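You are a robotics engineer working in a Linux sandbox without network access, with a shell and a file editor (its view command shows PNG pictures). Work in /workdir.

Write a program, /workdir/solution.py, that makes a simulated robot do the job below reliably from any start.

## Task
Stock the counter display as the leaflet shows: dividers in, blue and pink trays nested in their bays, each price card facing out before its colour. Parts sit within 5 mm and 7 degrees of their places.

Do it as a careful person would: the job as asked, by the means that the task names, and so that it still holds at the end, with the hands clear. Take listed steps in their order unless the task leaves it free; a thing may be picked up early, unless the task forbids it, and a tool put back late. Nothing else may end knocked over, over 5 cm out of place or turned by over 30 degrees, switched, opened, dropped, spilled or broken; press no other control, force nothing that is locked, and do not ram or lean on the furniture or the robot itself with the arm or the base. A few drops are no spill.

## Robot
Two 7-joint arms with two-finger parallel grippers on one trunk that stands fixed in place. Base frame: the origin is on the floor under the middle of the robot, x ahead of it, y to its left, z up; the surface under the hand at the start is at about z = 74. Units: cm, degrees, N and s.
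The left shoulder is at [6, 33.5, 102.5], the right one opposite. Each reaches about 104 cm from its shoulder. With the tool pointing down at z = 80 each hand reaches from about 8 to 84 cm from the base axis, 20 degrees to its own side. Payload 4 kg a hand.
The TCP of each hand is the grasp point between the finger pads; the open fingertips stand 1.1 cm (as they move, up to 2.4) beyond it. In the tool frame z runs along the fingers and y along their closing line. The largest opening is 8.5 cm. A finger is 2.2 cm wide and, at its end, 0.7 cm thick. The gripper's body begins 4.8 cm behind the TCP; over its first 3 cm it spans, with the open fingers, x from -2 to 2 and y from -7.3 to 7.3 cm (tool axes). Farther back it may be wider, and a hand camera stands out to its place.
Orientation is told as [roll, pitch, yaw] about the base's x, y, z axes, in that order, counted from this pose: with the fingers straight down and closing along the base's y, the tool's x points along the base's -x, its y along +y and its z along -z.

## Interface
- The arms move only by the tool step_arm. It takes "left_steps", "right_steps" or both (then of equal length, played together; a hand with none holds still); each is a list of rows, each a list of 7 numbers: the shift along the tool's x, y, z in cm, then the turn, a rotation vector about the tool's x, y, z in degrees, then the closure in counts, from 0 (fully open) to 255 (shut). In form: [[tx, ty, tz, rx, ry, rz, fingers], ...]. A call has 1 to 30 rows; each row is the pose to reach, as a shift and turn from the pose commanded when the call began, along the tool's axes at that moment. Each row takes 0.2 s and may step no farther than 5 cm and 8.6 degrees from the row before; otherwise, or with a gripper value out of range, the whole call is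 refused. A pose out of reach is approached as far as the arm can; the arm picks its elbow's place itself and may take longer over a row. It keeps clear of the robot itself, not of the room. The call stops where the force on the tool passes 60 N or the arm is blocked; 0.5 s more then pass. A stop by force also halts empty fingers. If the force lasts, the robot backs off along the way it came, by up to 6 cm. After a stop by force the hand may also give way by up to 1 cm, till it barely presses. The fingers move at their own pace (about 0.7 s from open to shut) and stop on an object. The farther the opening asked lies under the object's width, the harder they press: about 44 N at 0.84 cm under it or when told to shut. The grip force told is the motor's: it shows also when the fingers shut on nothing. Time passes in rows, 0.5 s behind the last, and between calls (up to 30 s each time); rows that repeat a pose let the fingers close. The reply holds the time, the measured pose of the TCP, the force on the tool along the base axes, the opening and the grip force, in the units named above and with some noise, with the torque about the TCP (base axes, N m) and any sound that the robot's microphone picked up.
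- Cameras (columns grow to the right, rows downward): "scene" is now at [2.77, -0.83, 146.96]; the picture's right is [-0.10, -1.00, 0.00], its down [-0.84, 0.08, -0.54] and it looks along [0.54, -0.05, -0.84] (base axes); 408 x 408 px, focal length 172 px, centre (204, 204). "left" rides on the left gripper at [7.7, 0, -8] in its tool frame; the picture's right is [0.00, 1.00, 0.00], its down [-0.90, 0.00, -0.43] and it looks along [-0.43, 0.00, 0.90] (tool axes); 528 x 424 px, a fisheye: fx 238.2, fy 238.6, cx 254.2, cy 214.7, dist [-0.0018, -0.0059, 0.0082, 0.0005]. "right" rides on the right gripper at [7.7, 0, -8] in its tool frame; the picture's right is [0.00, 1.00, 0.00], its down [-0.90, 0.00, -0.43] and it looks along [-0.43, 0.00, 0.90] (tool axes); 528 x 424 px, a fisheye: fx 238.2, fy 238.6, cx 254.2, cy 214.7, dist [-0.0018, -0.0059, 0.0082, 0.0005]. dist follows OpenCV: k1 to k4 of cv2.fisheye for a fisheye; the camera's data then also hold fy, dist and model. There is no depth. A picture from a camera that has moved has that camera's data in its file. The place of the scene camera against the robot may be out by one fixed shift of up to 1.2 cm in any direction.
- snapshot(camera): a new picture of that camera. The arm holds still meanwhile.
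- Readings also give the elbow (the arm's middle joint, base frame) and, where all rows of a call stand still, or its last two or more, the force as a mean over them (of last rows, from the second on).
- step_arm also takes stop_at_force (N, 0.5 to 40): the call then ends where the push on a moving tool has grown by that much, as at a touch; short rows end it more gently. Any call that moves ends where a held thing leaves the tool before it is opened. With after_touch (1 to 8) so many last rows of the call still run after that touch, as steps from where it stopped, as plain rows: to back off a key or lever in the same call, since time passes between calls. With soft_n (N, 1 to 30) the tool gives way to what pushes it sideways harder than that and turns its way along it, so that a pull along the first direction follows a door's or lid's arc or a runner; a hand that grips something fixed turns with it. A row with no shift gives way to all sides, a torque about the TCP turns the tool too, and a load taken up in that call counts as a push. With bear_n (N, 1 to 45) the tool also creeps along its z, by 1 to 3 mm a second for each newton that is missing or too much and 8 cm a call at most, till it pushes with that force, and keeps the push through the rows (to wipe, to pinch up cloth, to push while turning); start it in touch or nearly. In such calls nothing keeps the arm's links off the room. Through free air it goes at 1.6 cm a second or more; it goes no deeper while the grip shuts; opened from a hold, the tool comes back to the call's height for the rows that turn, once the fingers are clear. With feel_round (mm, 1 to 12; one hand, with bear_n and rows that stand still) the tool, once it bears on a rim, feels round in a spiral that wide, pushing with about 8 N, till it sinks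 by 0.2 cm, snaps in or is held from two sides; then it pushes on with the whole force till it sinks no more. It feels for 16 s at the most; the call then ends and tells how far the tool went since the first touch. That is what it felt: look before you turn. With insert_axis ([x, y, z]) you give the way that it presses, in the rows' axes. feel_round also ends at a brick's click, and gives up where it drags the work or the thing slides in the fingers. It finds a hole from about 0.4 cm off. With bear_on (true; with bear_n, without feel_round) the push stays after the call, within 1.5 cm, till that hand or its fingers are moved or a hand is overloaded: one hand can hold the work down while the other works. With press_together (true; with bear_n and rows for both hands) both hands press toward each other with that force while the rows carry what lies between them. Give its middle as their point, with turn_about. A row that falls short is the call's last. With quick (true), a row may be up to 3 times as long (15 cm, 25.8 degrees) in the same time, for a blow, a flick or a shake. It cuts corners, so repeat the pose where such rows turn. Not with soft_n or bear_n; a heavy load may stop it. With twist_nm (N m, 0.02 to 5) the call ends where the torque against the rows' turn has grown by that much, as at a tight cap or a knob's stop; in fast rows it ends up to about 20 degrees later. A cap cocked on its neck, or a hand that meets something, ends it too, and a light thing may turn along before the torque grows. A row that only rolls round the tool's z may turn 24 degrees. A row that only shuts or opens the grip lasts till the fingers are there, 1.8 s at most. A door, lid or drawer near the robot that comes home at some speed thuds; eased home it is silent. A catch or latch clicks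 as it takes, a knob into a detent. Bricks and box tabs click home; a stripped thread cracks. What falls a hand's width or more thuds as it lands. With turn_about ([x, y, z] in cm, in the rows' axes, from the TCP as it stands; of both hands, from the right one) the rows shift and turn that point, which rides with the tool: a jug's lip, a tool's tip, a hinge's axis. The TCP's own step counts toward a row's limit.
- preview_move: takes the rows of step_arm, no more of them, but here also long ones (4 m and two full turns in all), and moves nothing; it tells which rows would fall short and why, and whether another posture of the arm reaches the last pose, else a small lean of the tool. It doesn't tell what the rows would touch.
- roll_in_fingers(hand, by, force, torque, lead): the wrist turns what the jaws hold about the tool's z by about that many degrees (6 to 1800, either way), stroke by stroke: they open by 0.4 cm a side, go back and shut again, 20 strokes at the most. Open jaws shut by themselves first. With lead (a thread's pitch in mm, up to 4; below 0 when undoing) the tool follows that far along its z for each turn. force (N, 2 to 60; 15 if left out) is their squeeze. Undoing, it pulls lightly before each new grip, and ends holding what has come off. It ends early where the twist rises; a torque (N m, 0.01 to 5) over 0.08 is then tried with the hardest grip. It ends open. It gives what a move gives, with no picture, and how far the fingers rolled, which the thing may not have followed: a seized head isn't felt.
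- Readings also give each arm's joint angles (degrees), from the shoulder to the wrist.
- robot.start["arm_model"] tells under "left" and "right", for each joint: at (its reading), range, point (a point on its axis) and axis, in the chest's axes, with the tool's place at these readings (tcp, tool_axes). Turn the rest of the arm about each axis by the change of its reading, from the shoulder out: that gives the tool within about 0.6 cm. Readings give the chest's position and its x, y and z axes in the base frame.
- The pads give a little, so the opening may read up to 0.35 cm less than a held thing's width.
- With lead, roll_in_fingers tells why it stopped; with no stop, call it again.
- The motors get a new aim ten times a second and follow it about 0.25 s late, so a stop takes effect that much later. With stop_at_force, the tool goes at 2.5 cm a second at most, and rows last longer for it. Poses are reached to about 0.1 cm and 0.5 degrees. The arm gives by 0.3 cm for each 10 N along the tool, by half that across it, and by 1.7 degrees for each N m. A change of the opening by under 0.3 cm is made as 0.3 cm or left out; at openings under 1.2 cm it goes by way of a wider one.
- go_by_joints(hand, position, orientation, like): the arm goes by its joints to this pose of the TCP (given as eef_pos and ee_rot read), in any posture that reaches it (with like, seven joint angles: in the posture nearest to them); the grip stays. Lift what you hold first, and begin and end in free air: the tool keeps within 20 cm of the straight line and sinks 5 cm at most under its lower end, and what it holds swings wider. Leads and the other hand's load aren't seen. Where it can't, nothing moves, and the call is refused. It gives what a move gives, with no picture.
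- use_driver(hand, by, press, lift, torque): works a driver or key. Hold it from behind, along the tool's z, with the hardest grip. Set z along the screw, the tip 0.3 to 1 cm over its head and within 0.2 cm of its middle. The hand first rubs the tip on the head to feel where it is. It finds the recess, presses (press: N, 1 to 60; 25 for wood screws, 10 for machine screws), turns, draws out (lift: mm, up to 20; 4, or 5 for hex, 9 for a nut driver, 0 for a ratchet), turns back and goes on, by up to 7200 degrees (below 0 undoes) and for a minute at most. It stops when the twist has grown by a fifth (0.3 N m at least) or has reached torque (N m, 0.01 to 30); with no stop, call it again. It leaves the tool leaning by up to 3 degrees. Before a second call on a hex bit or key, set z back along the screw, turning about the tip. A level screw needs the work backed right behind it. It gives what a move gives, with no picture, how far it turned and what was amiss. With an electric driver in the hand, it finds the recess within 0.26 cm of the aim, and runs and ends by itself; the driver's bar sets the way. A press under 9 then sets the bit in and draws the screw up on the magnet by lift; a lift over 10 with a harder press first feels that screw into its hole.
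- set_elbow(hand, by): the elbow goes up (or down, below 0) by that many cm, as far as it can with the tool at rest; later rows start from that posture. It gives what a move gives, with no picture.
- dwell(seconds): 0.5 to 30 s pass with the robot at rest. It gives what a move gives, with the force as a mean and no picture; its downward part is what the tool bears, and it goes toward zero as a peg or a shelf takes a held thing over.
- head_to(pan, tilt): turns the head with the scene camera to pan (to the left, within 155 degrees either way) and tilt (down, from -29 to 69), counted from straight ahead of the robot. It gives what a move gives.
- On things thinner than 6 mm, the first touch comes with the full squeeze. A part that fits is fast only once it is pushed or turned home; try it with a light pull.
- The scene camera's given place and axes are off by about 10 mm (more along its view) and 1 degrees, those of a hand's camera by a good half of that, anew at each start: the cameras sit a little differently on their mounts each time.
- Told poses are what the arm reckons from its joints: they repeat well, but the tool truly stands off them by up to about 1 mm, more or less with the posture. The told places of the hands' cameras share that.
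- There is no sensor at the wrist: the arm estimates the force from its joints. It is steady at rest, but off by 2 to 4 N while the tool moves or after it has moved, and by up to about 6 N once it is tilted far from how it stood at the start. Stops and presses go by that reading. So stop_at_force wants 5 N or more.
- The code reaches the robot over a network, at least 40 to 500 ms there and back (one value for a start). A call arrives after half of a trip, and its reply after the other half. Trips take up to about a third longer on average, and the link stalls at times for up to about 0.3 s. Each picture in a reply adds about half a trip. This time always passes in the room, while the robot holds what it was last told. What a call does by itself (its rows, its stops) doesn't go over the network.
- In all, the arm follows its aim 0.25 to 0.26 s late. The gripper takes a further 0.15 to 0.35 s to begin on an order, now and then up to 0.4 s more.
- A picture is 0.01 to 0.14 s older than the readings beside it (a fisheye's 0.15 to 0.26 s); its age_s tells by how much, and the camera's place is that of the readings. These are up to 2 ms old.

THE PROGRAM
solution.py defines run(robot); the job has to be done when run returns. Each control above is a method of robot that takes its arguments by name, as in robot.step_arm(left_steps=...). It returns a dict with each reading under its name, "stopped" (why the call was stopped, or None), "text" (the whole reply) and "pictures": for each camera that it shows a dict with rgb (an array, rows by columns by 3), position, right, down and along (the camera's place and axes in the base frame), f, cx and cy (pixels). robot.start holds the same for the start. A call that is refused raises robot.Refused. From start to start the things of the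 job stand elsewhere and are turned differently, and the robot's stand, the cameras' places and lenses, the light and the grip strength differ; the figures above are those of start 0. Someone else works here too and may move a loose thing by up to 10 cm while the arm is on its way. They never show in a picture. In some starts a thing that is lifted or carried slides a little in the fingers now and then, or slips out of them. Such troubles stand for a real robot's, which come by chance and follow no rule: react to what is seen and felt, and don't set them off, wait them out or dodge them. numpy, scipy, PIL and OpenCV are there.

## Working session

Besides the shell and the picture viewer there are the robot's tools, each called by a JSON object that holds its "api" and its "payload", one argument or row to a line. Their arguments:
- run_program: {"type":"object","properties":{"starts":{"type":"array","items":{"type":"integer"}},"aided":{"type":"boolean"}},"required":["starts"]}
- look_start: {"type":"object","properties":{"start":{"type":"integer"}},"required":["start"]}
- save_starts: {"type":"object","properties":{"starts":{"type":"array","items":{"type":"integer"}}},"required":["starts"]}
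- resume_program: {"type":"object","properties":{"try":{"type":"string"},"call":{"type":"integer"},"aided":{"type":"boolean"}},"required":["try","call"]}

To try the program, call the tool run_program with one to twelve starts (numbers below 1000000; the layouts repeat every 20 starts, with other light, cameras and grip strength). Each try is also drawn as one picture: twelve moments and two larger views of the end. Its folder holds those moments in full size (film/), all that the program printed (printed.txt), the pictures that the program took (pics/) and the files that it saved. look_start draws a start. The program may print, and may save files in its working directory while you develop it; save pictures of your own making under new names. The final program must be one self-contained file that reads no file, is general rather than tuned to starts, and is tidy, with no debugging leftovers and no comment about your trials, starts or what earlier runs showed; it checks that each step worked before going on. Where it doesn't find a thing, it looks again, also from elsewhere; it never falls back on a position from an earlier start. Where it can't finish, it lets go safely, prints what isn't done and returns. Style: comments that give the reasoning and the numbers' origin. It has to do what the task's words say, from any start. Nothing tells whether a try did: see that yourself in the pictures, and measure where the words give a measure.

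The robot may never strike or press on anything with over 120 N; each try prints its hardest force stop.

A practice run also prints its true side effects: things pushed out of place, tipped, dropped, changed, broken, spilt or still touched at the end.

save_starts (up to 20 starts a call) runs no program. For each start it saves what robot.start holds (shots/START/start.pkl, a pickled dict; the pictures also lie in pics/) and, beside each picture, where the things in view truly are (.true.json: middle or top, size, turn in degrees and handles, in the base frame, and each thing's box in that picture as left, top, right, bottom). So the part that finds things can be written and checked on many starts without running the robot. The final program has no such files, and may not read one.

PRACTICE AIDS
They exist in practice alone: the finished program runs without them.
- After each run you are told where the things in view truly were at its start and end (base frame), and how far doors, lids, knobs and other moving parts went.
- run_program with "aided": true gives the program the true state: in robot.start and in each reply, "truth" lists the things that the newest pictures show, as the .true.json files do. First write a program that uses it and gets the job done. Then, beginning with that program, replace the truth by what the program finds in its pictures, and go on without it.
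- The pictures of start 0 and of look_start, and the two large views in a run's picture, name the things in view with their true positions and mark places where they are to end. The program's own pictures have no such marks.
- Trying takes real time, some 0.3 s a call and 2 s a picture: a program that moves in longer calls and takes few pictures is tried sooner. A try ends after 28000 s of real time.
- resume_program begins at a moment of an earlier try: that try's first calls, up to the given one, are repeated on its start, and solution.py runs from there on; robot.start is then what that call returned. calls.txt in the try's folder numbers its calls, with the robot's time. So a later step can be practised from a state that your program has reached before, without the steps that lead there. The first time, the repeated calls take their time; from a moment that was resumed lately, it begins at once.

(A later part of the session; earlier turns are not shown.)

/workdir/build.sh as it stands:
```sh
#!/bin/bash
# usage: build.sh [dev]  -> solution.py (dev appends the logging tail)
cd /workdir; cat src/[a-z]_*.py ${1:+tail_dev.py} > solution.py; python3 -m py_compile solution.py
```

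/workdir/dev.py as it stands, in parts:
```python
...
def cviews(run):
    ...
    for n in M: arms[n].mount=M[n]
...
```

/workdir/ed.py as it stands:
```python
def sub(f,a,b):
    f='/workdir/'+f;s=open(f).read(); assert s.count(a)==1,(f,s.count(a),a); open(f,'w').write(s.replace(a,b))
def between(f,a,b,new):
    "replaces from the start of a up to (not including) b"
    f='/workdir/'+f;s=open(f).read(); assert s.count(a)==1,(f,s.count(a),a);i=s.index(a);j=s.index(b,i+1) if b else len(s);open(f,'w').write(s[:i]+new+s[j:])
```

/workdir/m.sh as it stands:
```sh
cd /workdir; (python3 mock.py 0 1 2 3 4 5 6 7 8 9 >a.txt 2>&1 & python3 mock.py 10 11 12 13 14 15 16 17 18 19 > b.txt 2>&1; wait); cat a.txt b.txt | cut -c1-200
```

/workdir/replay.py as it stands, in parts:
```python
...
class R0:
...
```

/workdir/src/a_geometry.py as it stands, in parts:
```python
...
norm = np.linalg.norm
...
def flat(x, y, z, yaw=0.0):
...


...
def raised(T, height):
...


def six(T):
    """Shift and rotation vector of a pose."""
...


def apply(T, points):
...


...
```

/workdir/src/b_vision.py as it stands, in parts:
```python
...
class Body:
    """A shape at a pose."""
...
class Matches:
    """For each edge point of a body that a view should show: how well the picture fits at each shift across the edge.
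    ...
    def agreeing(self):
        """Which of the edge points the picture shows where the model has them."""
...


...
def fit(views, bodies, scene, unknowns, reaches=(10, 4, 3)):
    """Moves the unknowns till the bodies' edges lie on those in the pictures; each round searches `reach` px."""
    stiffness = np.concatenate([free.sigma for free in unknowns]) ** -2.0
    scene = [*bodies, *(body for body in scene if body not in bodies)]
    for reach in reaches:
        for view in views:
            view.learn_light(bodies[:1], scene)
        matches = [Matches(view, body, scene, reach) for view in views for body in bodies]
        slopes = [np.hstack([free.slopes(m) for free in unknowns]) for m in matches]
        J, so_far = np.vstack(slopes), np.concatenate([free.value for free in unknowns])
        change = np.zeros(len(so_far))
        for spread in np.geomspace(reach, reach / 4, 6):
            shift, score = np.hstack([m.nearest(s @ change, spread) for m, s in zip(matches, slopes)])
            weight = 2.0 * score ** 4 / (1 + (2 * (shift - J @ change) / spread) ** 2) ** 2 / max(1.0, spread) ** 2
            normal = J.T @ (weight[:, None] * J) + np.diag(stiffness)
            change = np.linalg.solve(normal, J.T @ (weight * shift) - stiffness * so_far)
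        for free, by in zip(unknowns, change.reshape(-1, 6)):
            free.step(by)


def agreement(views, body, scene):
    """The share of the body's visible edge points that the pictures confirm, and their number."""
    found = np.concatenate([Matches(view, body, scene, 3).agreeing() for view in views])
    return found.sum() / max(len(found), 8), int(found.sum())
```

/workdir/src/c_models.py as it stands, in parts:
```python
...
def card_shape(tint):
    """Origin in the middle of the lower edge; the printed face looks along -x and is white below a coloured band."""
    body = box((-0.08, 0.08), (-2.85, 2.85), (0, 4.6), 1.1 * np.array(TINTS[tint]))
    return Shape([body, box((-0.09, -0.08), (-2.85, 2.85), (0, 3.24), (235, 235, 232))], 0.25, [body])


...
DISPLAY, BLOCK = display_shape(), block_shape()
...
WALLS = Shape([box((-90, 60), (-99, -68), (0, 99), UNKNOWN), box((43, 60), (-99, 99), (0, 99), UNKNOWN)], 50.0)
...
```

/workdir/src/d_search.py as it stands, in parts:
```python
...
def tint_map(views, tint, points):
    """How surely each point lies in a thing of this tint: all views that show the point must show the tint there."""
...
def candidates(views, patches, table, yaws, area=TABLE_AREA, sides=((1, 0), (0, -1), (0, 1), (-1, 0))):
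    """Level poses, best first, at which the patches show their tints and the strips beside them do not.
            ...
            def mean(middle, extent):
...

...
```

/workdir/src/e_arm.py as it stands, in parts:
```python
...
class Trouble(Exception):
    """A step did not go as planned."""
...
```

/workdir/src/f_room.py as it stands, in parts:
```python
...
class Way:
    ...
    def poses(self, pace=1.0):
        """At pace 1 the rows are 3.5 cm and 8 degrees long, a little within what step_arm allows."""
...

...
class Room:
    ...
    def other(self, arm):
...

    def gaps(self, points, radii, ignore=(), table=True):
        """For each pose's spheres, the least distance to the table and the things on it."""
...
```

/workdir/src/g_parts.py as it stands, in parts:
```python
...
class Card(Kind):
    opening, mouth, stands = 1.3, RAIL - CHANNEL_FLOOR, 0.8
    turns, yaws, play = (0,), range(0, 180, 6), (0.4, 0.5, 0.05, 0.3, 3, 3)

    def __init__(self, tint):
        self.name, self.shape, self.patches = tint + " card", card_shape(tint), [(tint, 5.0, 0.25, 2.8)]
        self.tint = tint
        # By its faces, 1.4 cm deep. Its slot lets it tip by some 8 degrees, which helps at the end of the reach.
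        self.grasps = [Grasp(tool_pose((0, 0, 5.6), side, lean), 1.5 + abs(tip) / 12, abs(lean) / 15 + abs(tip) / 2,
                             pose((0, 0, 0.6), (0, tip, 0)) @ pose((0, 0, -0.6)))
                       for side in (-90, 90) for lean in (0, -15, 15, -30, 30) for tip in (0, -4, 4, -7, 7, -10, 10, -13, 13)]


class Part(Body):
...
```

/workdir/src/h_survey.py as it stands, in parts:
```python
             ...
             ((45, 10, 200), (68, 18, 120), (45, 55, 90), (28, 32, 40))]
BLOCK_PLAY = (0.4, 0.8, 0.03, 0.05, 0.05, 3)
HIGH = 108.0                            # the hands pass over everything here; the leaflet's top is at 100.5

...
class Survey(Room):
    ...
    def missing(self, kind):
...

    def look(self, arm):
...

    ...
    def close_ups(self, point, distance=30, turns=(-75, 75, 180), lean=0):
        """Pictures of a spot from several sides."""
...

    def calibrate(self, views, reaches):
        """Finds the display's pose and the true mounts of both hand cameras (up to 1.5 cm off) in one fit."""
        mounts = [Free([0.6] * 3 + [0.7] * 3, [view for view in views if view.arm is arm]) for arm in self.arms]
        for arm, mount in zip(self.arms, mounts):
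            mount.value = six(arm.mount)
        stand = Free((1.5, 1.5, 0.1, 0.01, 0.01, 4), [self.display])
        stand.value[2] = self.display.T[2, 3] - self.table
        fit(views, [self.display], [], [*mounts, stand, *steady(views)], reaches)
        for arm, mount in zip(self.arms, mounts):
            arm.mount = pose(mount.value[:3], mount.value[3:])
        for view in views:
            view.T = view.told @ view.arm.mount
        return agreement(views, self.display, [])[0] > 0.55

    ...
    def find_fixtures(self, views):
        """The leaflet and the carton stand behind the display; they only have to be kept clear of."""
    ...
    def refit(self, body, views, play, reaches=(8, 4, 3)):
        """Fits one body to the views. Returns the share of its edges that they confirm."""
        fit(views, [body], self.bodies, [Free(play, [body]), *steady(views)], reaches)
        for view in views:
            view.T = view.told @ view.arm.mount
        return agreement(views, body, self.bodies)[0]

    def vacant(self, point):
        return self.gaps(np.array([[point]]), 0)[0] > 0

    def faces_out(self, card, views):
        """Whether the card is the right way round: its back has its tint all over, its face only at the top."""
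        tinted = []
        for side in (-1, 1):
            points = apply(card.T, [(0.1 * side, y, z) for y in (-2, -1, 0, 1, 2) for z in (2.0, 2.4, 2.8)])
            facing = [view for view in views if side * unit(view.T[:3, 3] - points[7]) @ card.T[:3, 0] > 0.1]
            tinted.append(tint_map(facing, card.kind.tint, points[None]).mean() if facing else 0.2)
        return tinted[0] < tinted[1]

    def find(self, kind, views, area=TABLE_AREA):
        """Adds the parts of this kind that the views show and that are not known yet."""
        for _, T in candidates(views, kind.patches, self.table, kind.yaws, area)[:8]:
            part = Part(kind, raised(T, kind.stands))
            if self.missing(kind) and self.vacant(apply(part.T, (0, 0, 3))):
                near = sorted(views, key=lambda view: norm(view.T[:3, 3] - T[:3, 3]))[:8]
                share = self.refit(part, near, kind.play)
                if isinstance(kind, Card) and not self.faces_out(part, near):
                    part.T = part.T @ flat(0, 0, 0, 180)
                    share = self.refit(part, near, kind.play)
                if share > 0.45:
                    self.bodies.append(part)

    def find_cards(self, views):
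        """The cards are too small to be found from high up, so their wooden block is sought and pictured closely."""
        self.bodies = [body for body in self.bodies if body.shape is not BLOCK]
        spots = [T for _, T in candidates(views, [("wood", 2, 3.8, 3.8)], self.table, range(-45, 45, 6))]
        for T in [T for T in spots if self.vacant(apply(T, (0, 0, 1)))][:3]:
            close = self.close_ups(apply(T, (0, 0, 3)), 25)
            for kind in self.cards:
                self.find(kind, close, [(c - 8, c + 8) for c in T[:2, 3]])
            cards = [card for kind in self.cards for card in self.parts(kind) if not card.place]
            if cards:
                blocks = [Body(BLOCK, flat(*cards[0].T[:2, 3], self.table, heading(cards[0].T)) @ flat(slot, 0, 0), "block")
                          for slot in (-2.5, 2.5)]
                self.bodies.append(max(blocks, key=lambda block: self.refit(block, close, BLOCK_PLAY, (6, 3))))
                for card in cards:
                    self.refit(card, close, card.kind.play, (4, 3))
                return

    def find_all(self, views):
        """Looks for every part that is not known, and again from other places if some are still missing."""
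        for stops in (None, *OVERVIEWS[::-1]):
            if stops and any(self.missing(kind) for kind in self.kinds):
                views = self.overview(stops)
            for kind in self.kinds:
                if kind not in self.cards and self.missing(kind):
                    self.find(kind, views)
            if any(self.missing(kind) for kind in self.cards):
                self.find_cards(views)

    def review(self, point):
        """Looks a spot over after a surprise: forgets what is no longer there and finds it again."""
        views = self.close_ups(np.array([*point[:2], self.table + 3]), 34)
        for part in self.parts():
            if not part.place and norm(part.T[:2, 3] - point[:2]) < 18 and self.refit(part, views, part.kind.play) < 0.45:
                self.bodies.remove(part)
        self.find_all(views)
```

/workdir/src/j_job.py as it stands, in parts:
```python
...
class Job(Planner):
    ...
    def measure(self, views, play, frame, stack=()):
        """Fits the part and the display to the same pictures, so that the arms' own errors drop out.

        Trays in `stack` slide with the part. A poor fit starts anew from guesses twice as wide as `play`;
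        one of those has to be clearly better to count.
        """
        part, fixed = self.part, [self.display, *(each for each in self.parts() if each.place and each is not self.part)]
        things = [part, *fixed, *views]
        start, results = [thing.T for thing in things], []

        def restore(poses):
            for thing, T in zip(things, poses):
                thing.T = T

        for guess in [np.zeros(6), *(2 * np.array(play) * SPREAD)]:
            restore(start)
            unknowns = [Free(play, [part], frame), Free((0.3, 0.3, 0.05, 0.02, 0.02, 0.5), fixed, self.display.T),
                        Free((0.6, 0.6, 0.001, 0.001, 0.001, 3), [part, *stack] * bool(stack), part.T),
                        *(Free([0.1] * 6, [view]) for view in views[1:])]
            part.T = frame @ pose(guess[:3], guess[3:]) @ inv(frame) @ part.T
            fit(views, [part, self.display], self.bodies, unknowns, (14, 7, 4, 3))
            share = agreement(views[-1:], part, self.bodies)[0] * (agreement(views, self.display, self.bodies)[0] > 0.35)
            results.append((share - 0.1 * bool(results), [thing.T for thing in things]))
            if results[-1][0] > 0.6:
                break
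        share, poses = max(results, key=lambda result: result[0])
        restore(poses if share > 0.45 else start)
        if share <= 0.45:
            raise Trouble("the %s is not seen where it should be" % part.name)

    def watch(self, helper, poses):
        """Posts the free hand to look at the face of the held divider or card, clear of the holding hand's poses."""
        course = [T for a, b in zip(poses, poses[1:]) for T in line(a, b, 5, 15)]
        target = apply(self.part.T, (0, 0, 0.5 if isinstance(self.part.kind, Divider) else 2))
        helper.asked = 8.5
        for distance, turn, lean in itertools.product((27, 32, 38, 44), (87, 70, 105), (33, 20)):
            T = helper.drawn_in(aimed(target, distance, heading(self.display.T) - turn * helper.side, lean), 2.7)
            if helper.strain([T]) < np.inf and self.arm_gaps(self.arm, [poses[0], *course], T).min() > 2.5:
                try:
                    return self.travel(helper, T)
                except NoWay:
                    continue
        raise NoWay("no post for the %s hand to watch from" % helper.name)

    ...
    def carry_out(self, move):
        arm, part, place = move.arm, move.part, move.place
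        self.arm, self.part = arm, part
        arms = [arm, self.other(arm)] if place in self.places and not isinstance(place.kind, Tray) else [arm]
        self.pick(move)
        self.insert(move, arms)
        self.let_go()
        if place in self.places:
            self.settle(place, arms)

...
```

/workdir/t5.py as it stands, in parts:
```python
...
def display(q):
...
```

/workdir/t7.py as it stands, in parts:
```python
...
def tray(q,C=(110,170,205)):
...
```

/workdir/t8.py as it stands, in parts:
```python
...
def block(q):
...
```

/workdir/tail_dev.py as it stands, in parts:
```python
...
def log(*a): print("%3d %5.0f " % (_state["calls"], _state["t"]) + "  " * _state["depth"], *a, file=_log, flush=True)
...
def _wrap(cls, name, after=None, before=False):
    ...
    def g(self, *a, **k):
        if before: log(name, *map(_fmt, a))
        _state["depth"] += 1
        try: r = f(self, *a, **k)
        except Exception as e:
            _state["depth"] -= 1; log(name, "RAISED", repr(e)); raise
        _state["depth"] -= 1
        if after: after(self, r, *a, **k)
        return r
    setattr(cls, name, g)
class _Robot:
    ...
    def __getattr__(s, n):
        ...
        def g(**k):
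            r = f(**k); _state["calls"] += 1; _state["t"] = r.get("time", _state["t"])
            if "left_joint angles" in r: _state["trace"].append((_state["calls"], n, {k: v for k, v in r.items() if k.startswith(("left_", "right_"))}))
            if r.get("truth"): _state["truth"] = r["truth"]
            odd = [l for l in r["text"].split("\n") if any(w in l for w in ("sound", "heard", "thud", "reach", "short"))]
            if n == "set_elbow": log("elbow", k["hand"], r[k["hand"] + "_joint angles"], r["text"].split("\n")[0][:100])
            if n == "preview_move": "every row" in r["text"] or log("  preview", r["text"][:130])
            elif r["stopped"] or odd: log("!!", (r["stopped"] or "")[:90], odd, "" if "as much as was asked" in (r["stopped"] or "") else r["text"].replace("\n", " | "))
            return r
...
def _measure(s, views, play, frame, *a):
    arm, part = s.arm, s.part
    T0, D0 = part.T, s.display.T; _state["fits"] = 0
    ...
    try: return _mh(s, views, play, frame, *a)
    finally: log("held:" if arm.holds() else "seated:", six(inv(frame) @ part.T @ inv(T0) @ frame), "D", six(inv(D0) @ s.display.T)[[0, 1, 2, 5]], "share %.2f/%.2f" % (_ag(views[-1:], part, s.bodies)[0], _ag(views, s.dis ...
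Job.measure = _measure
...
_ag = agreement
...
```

View /workdir/v/a.png

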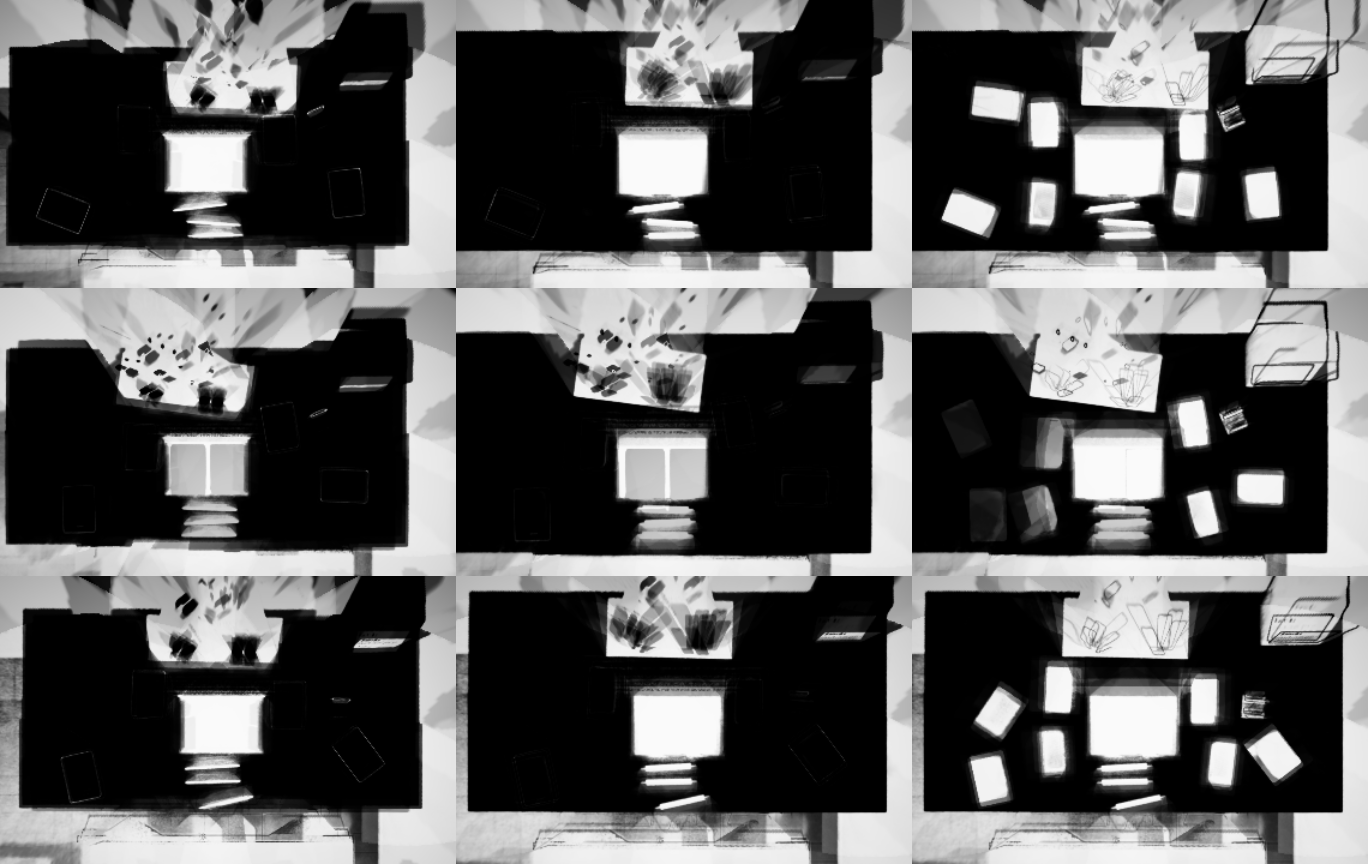

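```bash
cd /workdir && grep -h -B3 -A6 "leaves\|left the\|slipped" runs/01[0-5]*/log.txt | cut -c1-420 | sed 's/  */ /g' | head -50
```

```text
159 277 filled [0.08 0.22]
164 283 choose (blue tray[ 41.61 -43.03 73.99 0.01 0.15 88.1 ], right, 14, place[0. 6.4 2.2], 4.45)
167 289 refit blue tray[ 41.61 -43.01 74. 0.07 0.11 88.16] 1 share 0.90 true-est [-0.01 -0.09 0.05] yaw 178.0 tilt 0
173 297 !! stopped in row 6 (right hand): the held thing left the tool; the commanded pose is now the [] time: 297.2 | left_eef_pos: [29.93, 47.88, 108.04] | left_ee_rot: [-0.2, 0.0, 120.3] | left_contact_force: [-1.8, -1.6, 0.5] | left_moment: [0.32, -0.27, -0.08] | left_opening: 1.79 | left_gripper_force: 0.2 | left_joint angles: [7.3, -6.1, 35.5, 104.9, 3.6, 79.9, 87.1] | left_elbow: [2.01, 34.21, 144.41] |
173 297 shift_part RAISED Trouble('the blue tray slipped out of the fingers')
173 297 carry_out RAISED Trouble('the blue tray slipped out of the fingers')
173 297 free_hand
173 297 review [ 41.62 -42.98 80.96]
183 317 refit blue tray[ 41.55 -42.99 74. 0.06 -0.05 88.37] 3 share 1.00 true-est [ 0.05 -0.01 0.05] yaw 178.0 tilt 0
188 322 choose (blue tray[33.52 45.78 73.98 -0.01 -0.03 1.49], left, 21, place[0. 6.4 2.2], 4.76)
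192 331 refit blue tray[33.51 45.82 73.96 -0. -0.01 1.44] 1 share 0.97 true-est [-0.11 -0.02 0.09] yaw 92.0 tilt 0
198 340 shift True off [-0. 0.01 0.01 0. -0.2 0. ] z 7.01 F [-2.6 -1.6 -1.1] open 0.4 j [ 7. 46. 37. 91. -14. 77. -58.]
--
311 529 filled [0.07 0.81]
314 529 choose (pink tray[59.71 52.38 74. 0.12 -0.02 23.87], left, 11, place[ 0. -6.4 3.4], 9.49)
317 534 refit pink tray[59.63 52.43 74. -0.04 -0.2 23.83] 1 share 0.90 true-est [-0.02 -0.03 0.05] yaw -66.0 tilt 0
323 543 !! stopped in row 7 (left hand): the held thing left the tool; the commanded pose is now the [] time: 542.9 | left_eef_pos: [52.31, 49.19, 85.21] | left_ee_rot: [-29.8, -17.3, 123.7] | left_contact_force: [-0.5, -1.3, -0.2] | left_mean force: [-0.58, -1.69, 0.08] | left_moment: [0.24, -0.19, -0.07] | left_opening: 0.0 | left_gripper_force: 28.5 | left_joint angles: [25.5, 36.3, 38.5, 119.1, 30.3, 13.4
323 543 shift_part RAISED Trouble('the pink tray slipped out of the fingers')
323 543 carry_out RAISED Trouble('the pink tray slipped out of the fingers')
323 543 free_hand
323 543 review [59.68 52.44 81. ]
334 566 refit pink tray[57.19 52.36 74. 0.05 -0.01 35.18] 3 share 1.00 true-est [-0.09 -0.06 0.05] yaw -55.0 tilt 0
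337 566 choose (pink tray[57.19 52.36 74. 0.05 -0.01 35.18], left, 9, place[ 0. -6.4 3.4], 8.76)
340 573 refit pink tray[57.16 52.26 74.01 0.08 -0.11 35.53] 1 share 0.91 true-est [-0.06 0.04 0.04] yaw -55.0 tilt 0
346 582 shift True off [-0.04 0.04 -0.03 -0.02 0.2 0.03] z 6.97 F [-0.2 -2.1 -1.1] open 0.4 j [ 23. 32. 36. 122. 21. 13. 38.]
```

```bash
cd /workdir && python3 - <<'E'
from ed import *
between('src/h_survey.py','    def vacant(self','    def faces_out','''    def vacant(self, point):
        return self.gaps(np.array([[point]]), 0)[0] > 0

    def spots(self, views, patches, yaws, height, near=None):
        """Likely poses for a thing, on the whole table or near a pose, but not within what is known."""
        x, y = (self.display.T if near is None else near)[:2, 3]
        area = ((x - 31, x + 31), (y - 66, y + 66)) if near is None else ((x - 8, x + 8), (y - 8, y + 8))
        return (T for _, T in candidates(views, patches, self.table, yaws, area) if self.vacant(apply(T, (0, 0, height))))

''')
between('src/h_survey.py','    def find(self','    def find_all','''    def find(self, kind, views, near=None):
        """Adds the parts of this kind that the views show and that are not known yet."""
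        for T in itertools.islice(self.spots(views, kind.patches, kind.yaws, 3, near), 8):
            part, nearest = Part(kind, raised(T, kind.stands)), sorted(views, key=lambda view: norm((view.T - T)[:3, 3]))[:8]
            share = self.refit(part, nearest, kind.play)
            if isinstance(kind, Card) and not self.faces_out(part, nearest):
                part.T = part.T @ flat(0, 0, 0, 180)
                share = self.refit(part, nearest, kind.play)
            if share > FOUND:
                self.bodies.append(part)
            if not self.missing(kind):
                return

    def find_cards(self, views):
        """The cards are too small to be found from high up, so their wooden block is sought and pictured closely."""
        self.bodies = [body for body in self.bodies if body.shape is not BLOCK]
        wood, yaws = [("wood", 2, 3.8, 3.8)], range(-45, 45, 6)
        for spot in itertools.islice(self.spots(views, wood, yaws, 1), 3):
            close = self.close_ups(apply(spot, (0, 0, 3)), 25)
            blocks = [Body(BLOCK, T @ flat(0, 0, 0, turn), "block")
                      for T in itertools.islice(self.spots(close, wood, yaws, 1, spot), 1) for turn in (-6, 6, 84, 96)]
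            shares = [self.refit(block, close, BLOCK_PLAY, (12, 6, 3)) for block in blocks]
            if max(shares, default=0) > 0.45:
                self.bodies.append(blocks[np.argmax(shares)])
                for kind in filter(self.missing, self.cards):
                    self.find(kind, close, spot)
                return

''')
sub('src/h_survey.py','''BLOCK_PLAY = (0.4, 0.8, 0.03, 0.05, 0.05, 3)
''','''BLOCK_PLAY = (0.8, 0.8, 0.03, 0.05, 0.05, 5)
FOUND = 0.55                            # share of a part's edges that pictures must confirm; true fits reach 0.7 to 1
''')
sub('src/c_models.py','(235, 235, 232)','(230, 218, 195)')
sub('src/c_models.py','is white below','is cream below')
E
cat > t31.py <<'E'
from replay import *
import sys
for run in sys.argv[1:]:
    V,D=cviews(run);job=Job(R0);job.display=D;job.bodies=[D,Body(WALLS,D.T,'walls')];job.table=D.T[2,3]
    job.close_ups=lambda p,*a:[v for v in V[18:24] if abs(norm(v.T[:3,3]-p)-25)<4][:3]
    job.overview=lambda s:[]
    out=[];rf=job.refit
    def refit(b,*a):
        s=rf(b,*a);out.append('%s %.2f'%(b.name[0]+b.name.split()[-1][0],s));return s
    job.refit=refit;t=time.time()
    job.find_fixtures(V[:18]);job.find_all(V[:18])
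    print(run,[k.name for k in job.kinds if job.missing(k)],' '.join(out),'%.0fs'%(time.time()-t))
    print('     ',[(b.name,*six(b.T)[[0,1,5]].round(1).tolist()) for b in job.bodies if b.name[-4:] in('card','lock')])
E
python3 t31.py $(cd runs; ls -d 01[045]_*)
```

```text
010_start1 [] dd 0.90 dd 0.95 dd 0.89 bt 0.96 bt 0.87 bt 0.92 bt 0.80 pt 0.94 pt 0.82 pt 0.95 bb 0.56 bb 0.56 bb 0.29 bb 0.27 bc 0.72 pc 0.89 8s
      [('block', 62.9, -49.3, 21.8), ('blue card', 65.2, -48.4, 21.8), ('pink card', 60.5, -50.3, 21.6)]
010_start2 [] dd 0.78 dd 0.63 dd 0.84 bt 0.85 bt 0.95 bt 0.92 bt 0.88 pt 0.97 pt 0.79 pt 0.82 bb 0.57 bb 0.57 bb 0.34 bb 0.34 bc 0.82 pc 0.89 8s
      [('block', 63.8, -35.3, 22.9), ('blue card', 66.1, -34.3, 22.7), ('pink card', 61.5, -36.2, 22.9)]
010_start3 [] dd 0.95 dd 0.97 dd 0.93 bt 0.99 bt 0.94 bt 0.97 bt 0.91 pt 0.99 pt 0.96 pt 0.76 bb 0.64 bb 0.65 bb 0.29 bb 0.27 bc 0.94 bc 0.90 pc 0.72 pc 0.83 9s
      [('block', 61.9, -54.8, -24.1), ('blue card', 64.1, -55.8, -24.4), ('pink card', 59.6, -53.7, -24.5)]
010_start4 ['blue card'] dd 0.78 dd 0.94 dd 0.86 bt 0.86 bt 0.91 bt 0.98 bt 0.99 pt 0.89 pt 0.98 pt 0.72 bb 0.67 bb 0.67 bb 0.31 bb 0.31 pc 0.89 9s
      [('pink card', 69.8, -41.1, -1.3)]
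014_start2 [] dd 0.78 dd 0.61 dd 0.85 bt 0.72 bt 0.95 bt 0.92 bt 0.83 pt 0.97 pt 0.77 pt 0.87 bb 0.53 bb 0.53 bb 0.29 bb 0.32 bc 0.79 pc 0.86 9s
      [('block', 63.8, -35.3, 23.1), ('blue card', 66.1, -34.3, 22.6), ('pink card', 61.5, -36.3, 22.9)]
014_start4 ['blue card'] dd 0.79 dd 0.94 dd 0.86 bt 0.88 bt 0.95 bt 0.99 bt 0.99 pt 0.90 pt 0.98 pt 0.69 bb 0.64 bb 0.64 bb 0.30 bb 0.32 pc 0.81 8s
      [('pink card', 69.8, -41.1, -1.4)]
014_start5 [] dd 0.86 dd 0.88 dd 0.79 bt 0.94 bt 1.00 bt 0.94 bt 0.97 pt 0.98 pt 0.80 pt 0.91 bb 0.55 bb 0.55 bb 0.27 bb 0.30 bc 0.76 pc 0.85 9s
      [('block', 68.7, -34.4, 24.1), ('blue card', 71.0, -33.4, 23.9), ('pink card', 66.3, -35.5, 23.8)]
014_start6 [] dd 0.94 dd 0.69 dd 0.91 bt 0.89 bt 0.89 bt 0.99 bt 0.99 pt 0.79 pt 0.92 pt 0.96 bb 0.72 bb 0.71 bb 0.30 bb 0.30 bc 0.81 pc 0.68 8s
      [('block', 73.8, -38.4, 9.6), ('blue card', 76.2, -38.0, 9.4), ('pink card', 71.2, -38.1, 9.6)]
015_start10 [] dd 0.73 dd 0.80 dd 0.88 bt 0.97 bt 0.95 bt 0.79 bt 0.97 pt 0.93 pt 0.83 pt 0.84 bb 0.66 bb 0.67 bb 0.41 bb 0.38 bc 0.75 pc 0.67 9s
      [('block', 64.1, -41.7, -3.7), ('blue card', 66.6, -41.9, -3.8), ('pink card', 61.5, -41.5, -3.3)]
015_start4 ['blue card'] dd 0.79 dd 0.94 dd 0.86 bt 0.88 bt 0.93 bt 0.98 bt 0.98 pt 0.92 pt 0.98 pt 0.74 bb 0.68 bb 0.67 bb 0.36 bb 0.35 bc 0.35 pc 0.81 9s
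      [('pink card', 69.8, -41.1, -1.4)]
```

```bash
cd /workdir && python3 - <<'E'
from ed import *
between('src/h_survey.py','    def find(self','    def find_cards','''    def find(self, kind, views, guesses):
        """Adds parts of this kind at those guesses that the views confirm; a doubtful one gets a closer look."""
        for T in itertools.islice(guesses, 8):
            part, nearest = Part(kind, T), sorted(views, key=lambda view: norm((view.T - T)[:3, 3]))[:8]
            share = self.refit(part, nearest, kind.play)
            if isinstance(kind, Card) and not self.faces_out(part, nearest):
                part.T = part.T @ flat(0, 0, 0, 180)
                share = self.refit(part, nearest, kind.play)
            if DOUBTFUL < share < FOUND:
                share = self.refit(part, self.close_ups(apply(part.T, (0, 0, 2)), 27, (-50, 50, 130)), kind.play) + 0.1
            if share > FOUND:
                self.bodies.append(part)
            if not self.missing(kind):
                return

''')
between('src/h_survey.py','''                self.bodies.append(blocks[np''','    def find_all','''                block = blocks[np.argmax(shares)]
                self.bodies.append(block)
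                for T in (block.T @ flat(x, 0, Card.stands) for x in (-2.5, 2.5)):
                    band = apply(T, [[(0, y, z) for y in (-2, -1, 0, 1, 2) for z in (3.6, 4.0, 4.4)]])
                    kind = max(self.cards, key=lambda kind: tint_map(close, kind.tint, band).mean())
                    if self.missing(kind) and self.vacant(band[0, 7]):
                        self.find(kind, close, [T])
                return

''')
sub('src/h_survey.py','''                    self.find(kind, views)
''','''                    self.find(kind, views, self.spots(views, kind.patches, kind.yaws, 3))
''')
sub('src/h_survey.py','''FOUND = 0.55                            # share of a part's edges that pictures must confirm; true fits reach 0.7 to 1
''','''DOUBTFUL, FOUND = 0.35, 0.65            # shares of a part's edges that pictures confirm; true fits mostly reach 0.8
''')
sub('src/g_parts.py','''    turns, yaws, play = (0,), range(0, 180, 6), (0.4, 0.5, 0.05, 0.3, 3, 3)''','''    turns, play = (0,), (0.2, 0.5, 0.05, 0.3, 3, 2)''')
sub('src/g_parts.py','''        self.name, self.shape, self.patches = tint + " card", card_shape(tint), [(tint, 5.0, 0.25, 2.8)]
        self.tint = tint
''','''        self.name, self.shape, self.tint = tint + " card", card_shape(tint), tint
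''')
sub('src/h_survey.py','''        if self.refit(part, views, part.kind.play) < 0.45''' if False else '''self.refit(part, views, part.kind.play) < 0.45:''','''self.refit(part, views, part.kind.play) < 0.5:''')
sub('src/j_job.py','''[arm, self.other(arm)] if place in self.places and not isinstance(place.kind, Tray) else [arm]''','''[arm, self.other(arm)] if place in self.places else [arm]''')
sub('src/j_job.py','''        """Posts the free hand to look at the face of the held divider or card, clear of the holding hand's poses."""''','''        """Posts the free hand to see the held part from the side, clear of the holding hand's poses.

        The holding hand's own camera sees a divider or a card only edge-on, and little of a tray.
        """''')
sub('src/j_job.py','''(0, 0, 0.5 if isinstance(self.part.kind, Divider) else 2))''','(0, 0, 1))')
sub('src/j_job.py','''part.kind.play) < 0.45:
            raise Trouble("the %s is not where''','''part.kind.play, (14, 7, 4, 3)) < 0.55:
            raise Trouble("the %s is not where''')
sub('tail_dev.py','''log("elbow", k["hand"], r[k["hand"] + "_joint angles"], r["text"].split("\\n")[0][:100])''','''return r''')
E
python3 t31.py $(cd runs; ls -d 01[045]_*) | grep -v block; ./build.sh dev; bash m.sh
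```

```text
010_start1 [] dd 0.90 dd 0.95 dd 0.89 bt 0.96 bt 0.87 bt 0.92 bt 0.80 pt 0.94 pt 0.82 pt 0.95 bb 0.56 bb 0.56 bb 0.29 bb 0.27 pc 0.89 bc 0.72 9s
0 r0 r0 l0 l21 r16 r2 r2 r14 l22 r0 r7 r1 | rows 2356 calls 208 elbows 7 cpu 10
1 r0 r25 l25 l7 l7 l7 r13 r0 l21 r2 r0 r0 | rows 2420 calls 213 elbows 8 cpu 8
2 r25 l25 l10 r0 r14 l7 r0 r0 l13 l7 r0 r0 | rows 2393 calls 210 elbows 6 cpu 10
3 r0 l25 l25 l7 l21 r0 l21 r16 r18 r35 r0 r0 | rows 2489 calls 212 elbows 6 cpu 9
4 r0 r0 l25 l21 l21 r14 l7 r2 l21 l11 r0 r0 | rows 2532 calls 218 elbows 9 cpu 9
5 r0 l0 l0 r0 l7 l9 l21 l7 l3 r0 r0 r0 | rows 2365 calls 217 elbows 11 cpu 9
6 r0 l0 l35 l9 r0 r18 r0 l9 l14 r49 r0 r0 | rows 2434 calls 210 elbows 7 cpu 8
7 r25 l25 l25 l21 l21 r0 l8 r14 r35 r35 r0 r0 | rows 2539 calls 222 elbows 9 cpu 10
8 r0 l0 l35 l21 r14 l21 l21 r2 l16 r35 r0 r0 | rows 2397 calls 215 elbows 9 cpu 11
9 r0 r0 l10 l23 l21 l7 l8 r14 l15 r2 r0 r0 | rows 2466 calls 215 elbows 10 cpu 9
10 r0 r0 l0 r0 l7 l21 r2 r0 l21 l7 r0 r0 | rows 2434 calls 214 elbows 8 cpu 10
11 r0 r0 l0 l7 r16 r0 l7 l7 l21 r13 r0 r0 | rows 2513 calls 221 elbows 8 cpu 9
12 r0 r0 r0 l21 l7 l7 l8 r16 l25 r27 r0 r0 | rows 2384 calls 213 elbows 8 cpu 8
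13 r0 r0 l10 r14 l21 l21 r16 r0 l25 l7 r0 r0 | rows 2397 calls 212 elbows 10 cpu 9
14 r0 r35 l25 r0 l7 l9 l7 r14 l7 r4 r0 r0 | rows 2414 calls 211 elbows 9 cpu 9
15 r0 r0 l0 l7 l21 r0 r16 r14 l7 r0 r0 r0 | rows 2525 calls 219 elbows 9 cpu 10
16 r0 r0 r27 l7 r16 l7 r16 r0 l21 r13 r0 r0 | rows 2409 calls 215 elbows 11 cpu 8
17 r0 r0 r25 r0 l21 l21 l7 r0 l7 l7 r0 r0 | rows 2339 calls 212 elbows 6 cpu 9
18 r0 r0 r35 l21 l7 l9 l14 r2 r2 r13 r0 r0 | rows 2466 calls 215 elbows 10 cpu 9
19 r0 r0 l0 l7 l21 r14 l8 l7 l42 r2 r0 r0 | rows 2488 calls 215 elbows 8 cpu 10Traceback (most recent call last):
  File "/workdir/t31.py", line 11, in <module>
    job.find_fixtures(V[:18]);job.find_all(V[:18])
                              ~~~~~~~~~~~~^^^^^^^^
  File "src/h_survey.py", line 193, in find_all
    self.find(kind, views, self.spots(views, kind.patches, kind.yaws, 3))
    ~~~~~~~~~^^^^^^^^^^^^^^^^^^^^^^^^^^^^^^^^^^^^^^^^^^^^^^^^^^^^^^^^^^^^
  File "src/h_survey.py", line 161, in find
    share = self.refit(part, self.close_ups(apply(part.T, (0, 0, 2)), 27, (-50, 50, 130)), kind.play) + 0.1
            ~~~~~~~~~~^^^^^^^^^^^^^^^^^^^^^^^^^^^^^^^^^^^^^^^^^^^^^^^^^^^^^^^^^^^^^^^^^^^^^^^^^^^^^^^
  File "/workdir/t31.py", line 9, in refit
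    s=rf(b,*a);out.append('%s %.2f'%(b.name[0]+b.name.split()[-1][0],s));return s
  File "src/h_survey.py", line 129, in refit
    fit(views, [body], self.bodies, [Free(play, [body]), *steady(views)], reaches)
    ~~~^^^^^^^^^^^^^^^^^^^^^^^^^^^^^^^^^^^^^^^^^^^^^^^^^^^^^^^^^^^^^^^^^^^^^^^^^^^
  File "src/b_vision.py", line 248, in fit
    J, so_far = np.vstack(slopes), np.concatenate([free.value for free in unknowns])
                ~~~~~~~~~^^^^^^^^
    return _nx.concatenate(arrs, 0, dtype=dtype, casting=casting)
           ~~~~~~~~~~~~~~~^^^^^^^^^^^^^^^^^^^^^^^^^^^^^^^^^^^^^^^
ValueError: need at least one array to concatenate
```

```bash
cd /workdir && python3 - <<'E'
from ed import *
sub('src/b_vision.py','''    for reach in reaches:
        for view in views:''','''    for reach in reaches if views else ():
        for view in views:''')
sub('src/b_vision.py','''    found = np.concatenate([Matches(view, body, scene, 3).agreeing() for view in views])
    return found.sum() / max(len(found), 8), int(found.sum())''','''    found = [point for view in views for point in Matches(view, body, scene, 3).agreeing()]
    return sum(found) / max(len(found), 8)''')
sub('src/b_vision.py','''that the pictures confirm, and their number."""''','''that the pictures confirm."""''')
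sub('src/h_survey.py','agreement(views, self.display, [])[0]','agreement(views, self.display, [])')
sub('src/h_survey.py','agreement(views, body, self.bodies)[0]','agreement(views, body, self.bodies)')
sub('src/j_job.py','agreement(views[-1:], part, self.bodies)[0] * (agreement(views, self.display, self.bodies)[0] > 0.35)','agreement(views[-1:], part, self.bodies) * (agreement(views, self.display, self.bodies) > 0.35)')
sub('tail_dev.py','(_ag(views[-1:], part, s.bodies)[0], _ag(views, s.display, s.bodies)[0])','(_ag(views[-1:], part, s.bodies), _ag(views, s.display, s.bodies))')
E
python3 t31.py $(cd runs; ls -d 01[045]_*) | grep -v block; ./build.sh dev
```

```text
010_start1 [] dd 0.90 dd 0.95 dd 0.89 bt 0.96 bt 0.87 bt 0.92 bt 0.80 pt 0.94 pt 0.82 pt 0.95 bb 0.56 bb 0.56 bb 0.29 bb 0.27 pc 0.89 bc 0.72 9s
010_start2 ['divider'] dd 0.78 dd 0.63 dd 0.00 dd 0.85 dd 0.20 dd 0.19 dd 0.38 dd 0.00 dd 0.07 dd 0.29 bt 0.85 bt 0.95 bt 0.92 bt 0.88 pt 0.97 pt 0.79 pt 0.82 bb 0.57 bb 0.57 bb 0.34 bb 0.34 pc 0.90 bc 0.81 13s
010_start3 [] dd 0.95 dd 0.97 dd 0.93 bt 0.99 bt 0.94 bt 0.97 bt 0.91 pt 0.99 pt 0.96 pt 0.76 bb 0.64 bb 0.65 bb 0.29 bb 0.27 pc 0.82 bc 0.89 8s
010_start4 [] dd 0.78 dd 0.94 dd 0.86 bt 0.86 bt 0.91 bt 0.98 bt 0.99 pt 0.89 pt 0.98 pt 0.72 bb 0.67 bb 0.67 bb 0.31 bb 0.31 pc 0.86 bc 0.88 8s
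014_start2 ['divider'] dd 0.78 dd 0.61 dd 0.00 dd 0.87 dd 0.16 dd 0.22 dd 0.25 dd 0.06 dd 0.09 bt 0.72 bt 0.95 bt 0.92 bt 0.83 pt 0.97 pt 0.77 pt 0.87 bb 0.53 bb 0.53 bb 0.29 bb 0.32 pc 0.86 bc 0.80 12s
014_start4 [] dd 0.79 dd 0.94 dd 0.86 bt 0.88 bt 0.95 bt 0.99 bt 0.99 pt 0.90 pt 0.98 pt 0.69 bb 0.64 bb 0.64 bb 0.30 bb 0.32 pc 0.82 bc 0.90 8s
014_start5 [] dd 0.86 dd 0.88 dd 0.79 bt 0.94 bt 1.00 bt 0.94 bt 0.97 pt 0.98 pt 0.80 pt 0.91 bb 0.55 bb 0.55 bb 0.27 bb 0.30 pc 0.84 bc 0.75 8s
014_start6 [] dd 0.94 dd 0.69 dd 0.91 bt 0.89 bt 0.89 bt 0.99 bt 0.99 pt 0.79 pt 0.92 pt 0.96 bb 0.72 bb 0.71 bb 0.30 bb 0.30 pc 0.95 bc 0.80 9s
015_start10 [] dd 0.73 dd 0.80 dd 0.88 bt 0.97 bt 0.95 bt 0.79 bt 0.97 pt 0.93 pt 0.83 pt 0.84 bb 0.66 bb 0.67 bb 0.41 bb 0.38 pc 0.86 bc 0.75 9s
015_start4 [] dd 0.79 dd 0.94 dd 0.86 bt 0.88 bt 0.93 bt 0.98 bt 0.98 pt 0.92 pt 0.98 pt 0.74 bb 0.68 bb 0.67 bb 0.36 bb 0.35 pc 0.82 bc 0.91 9s
```

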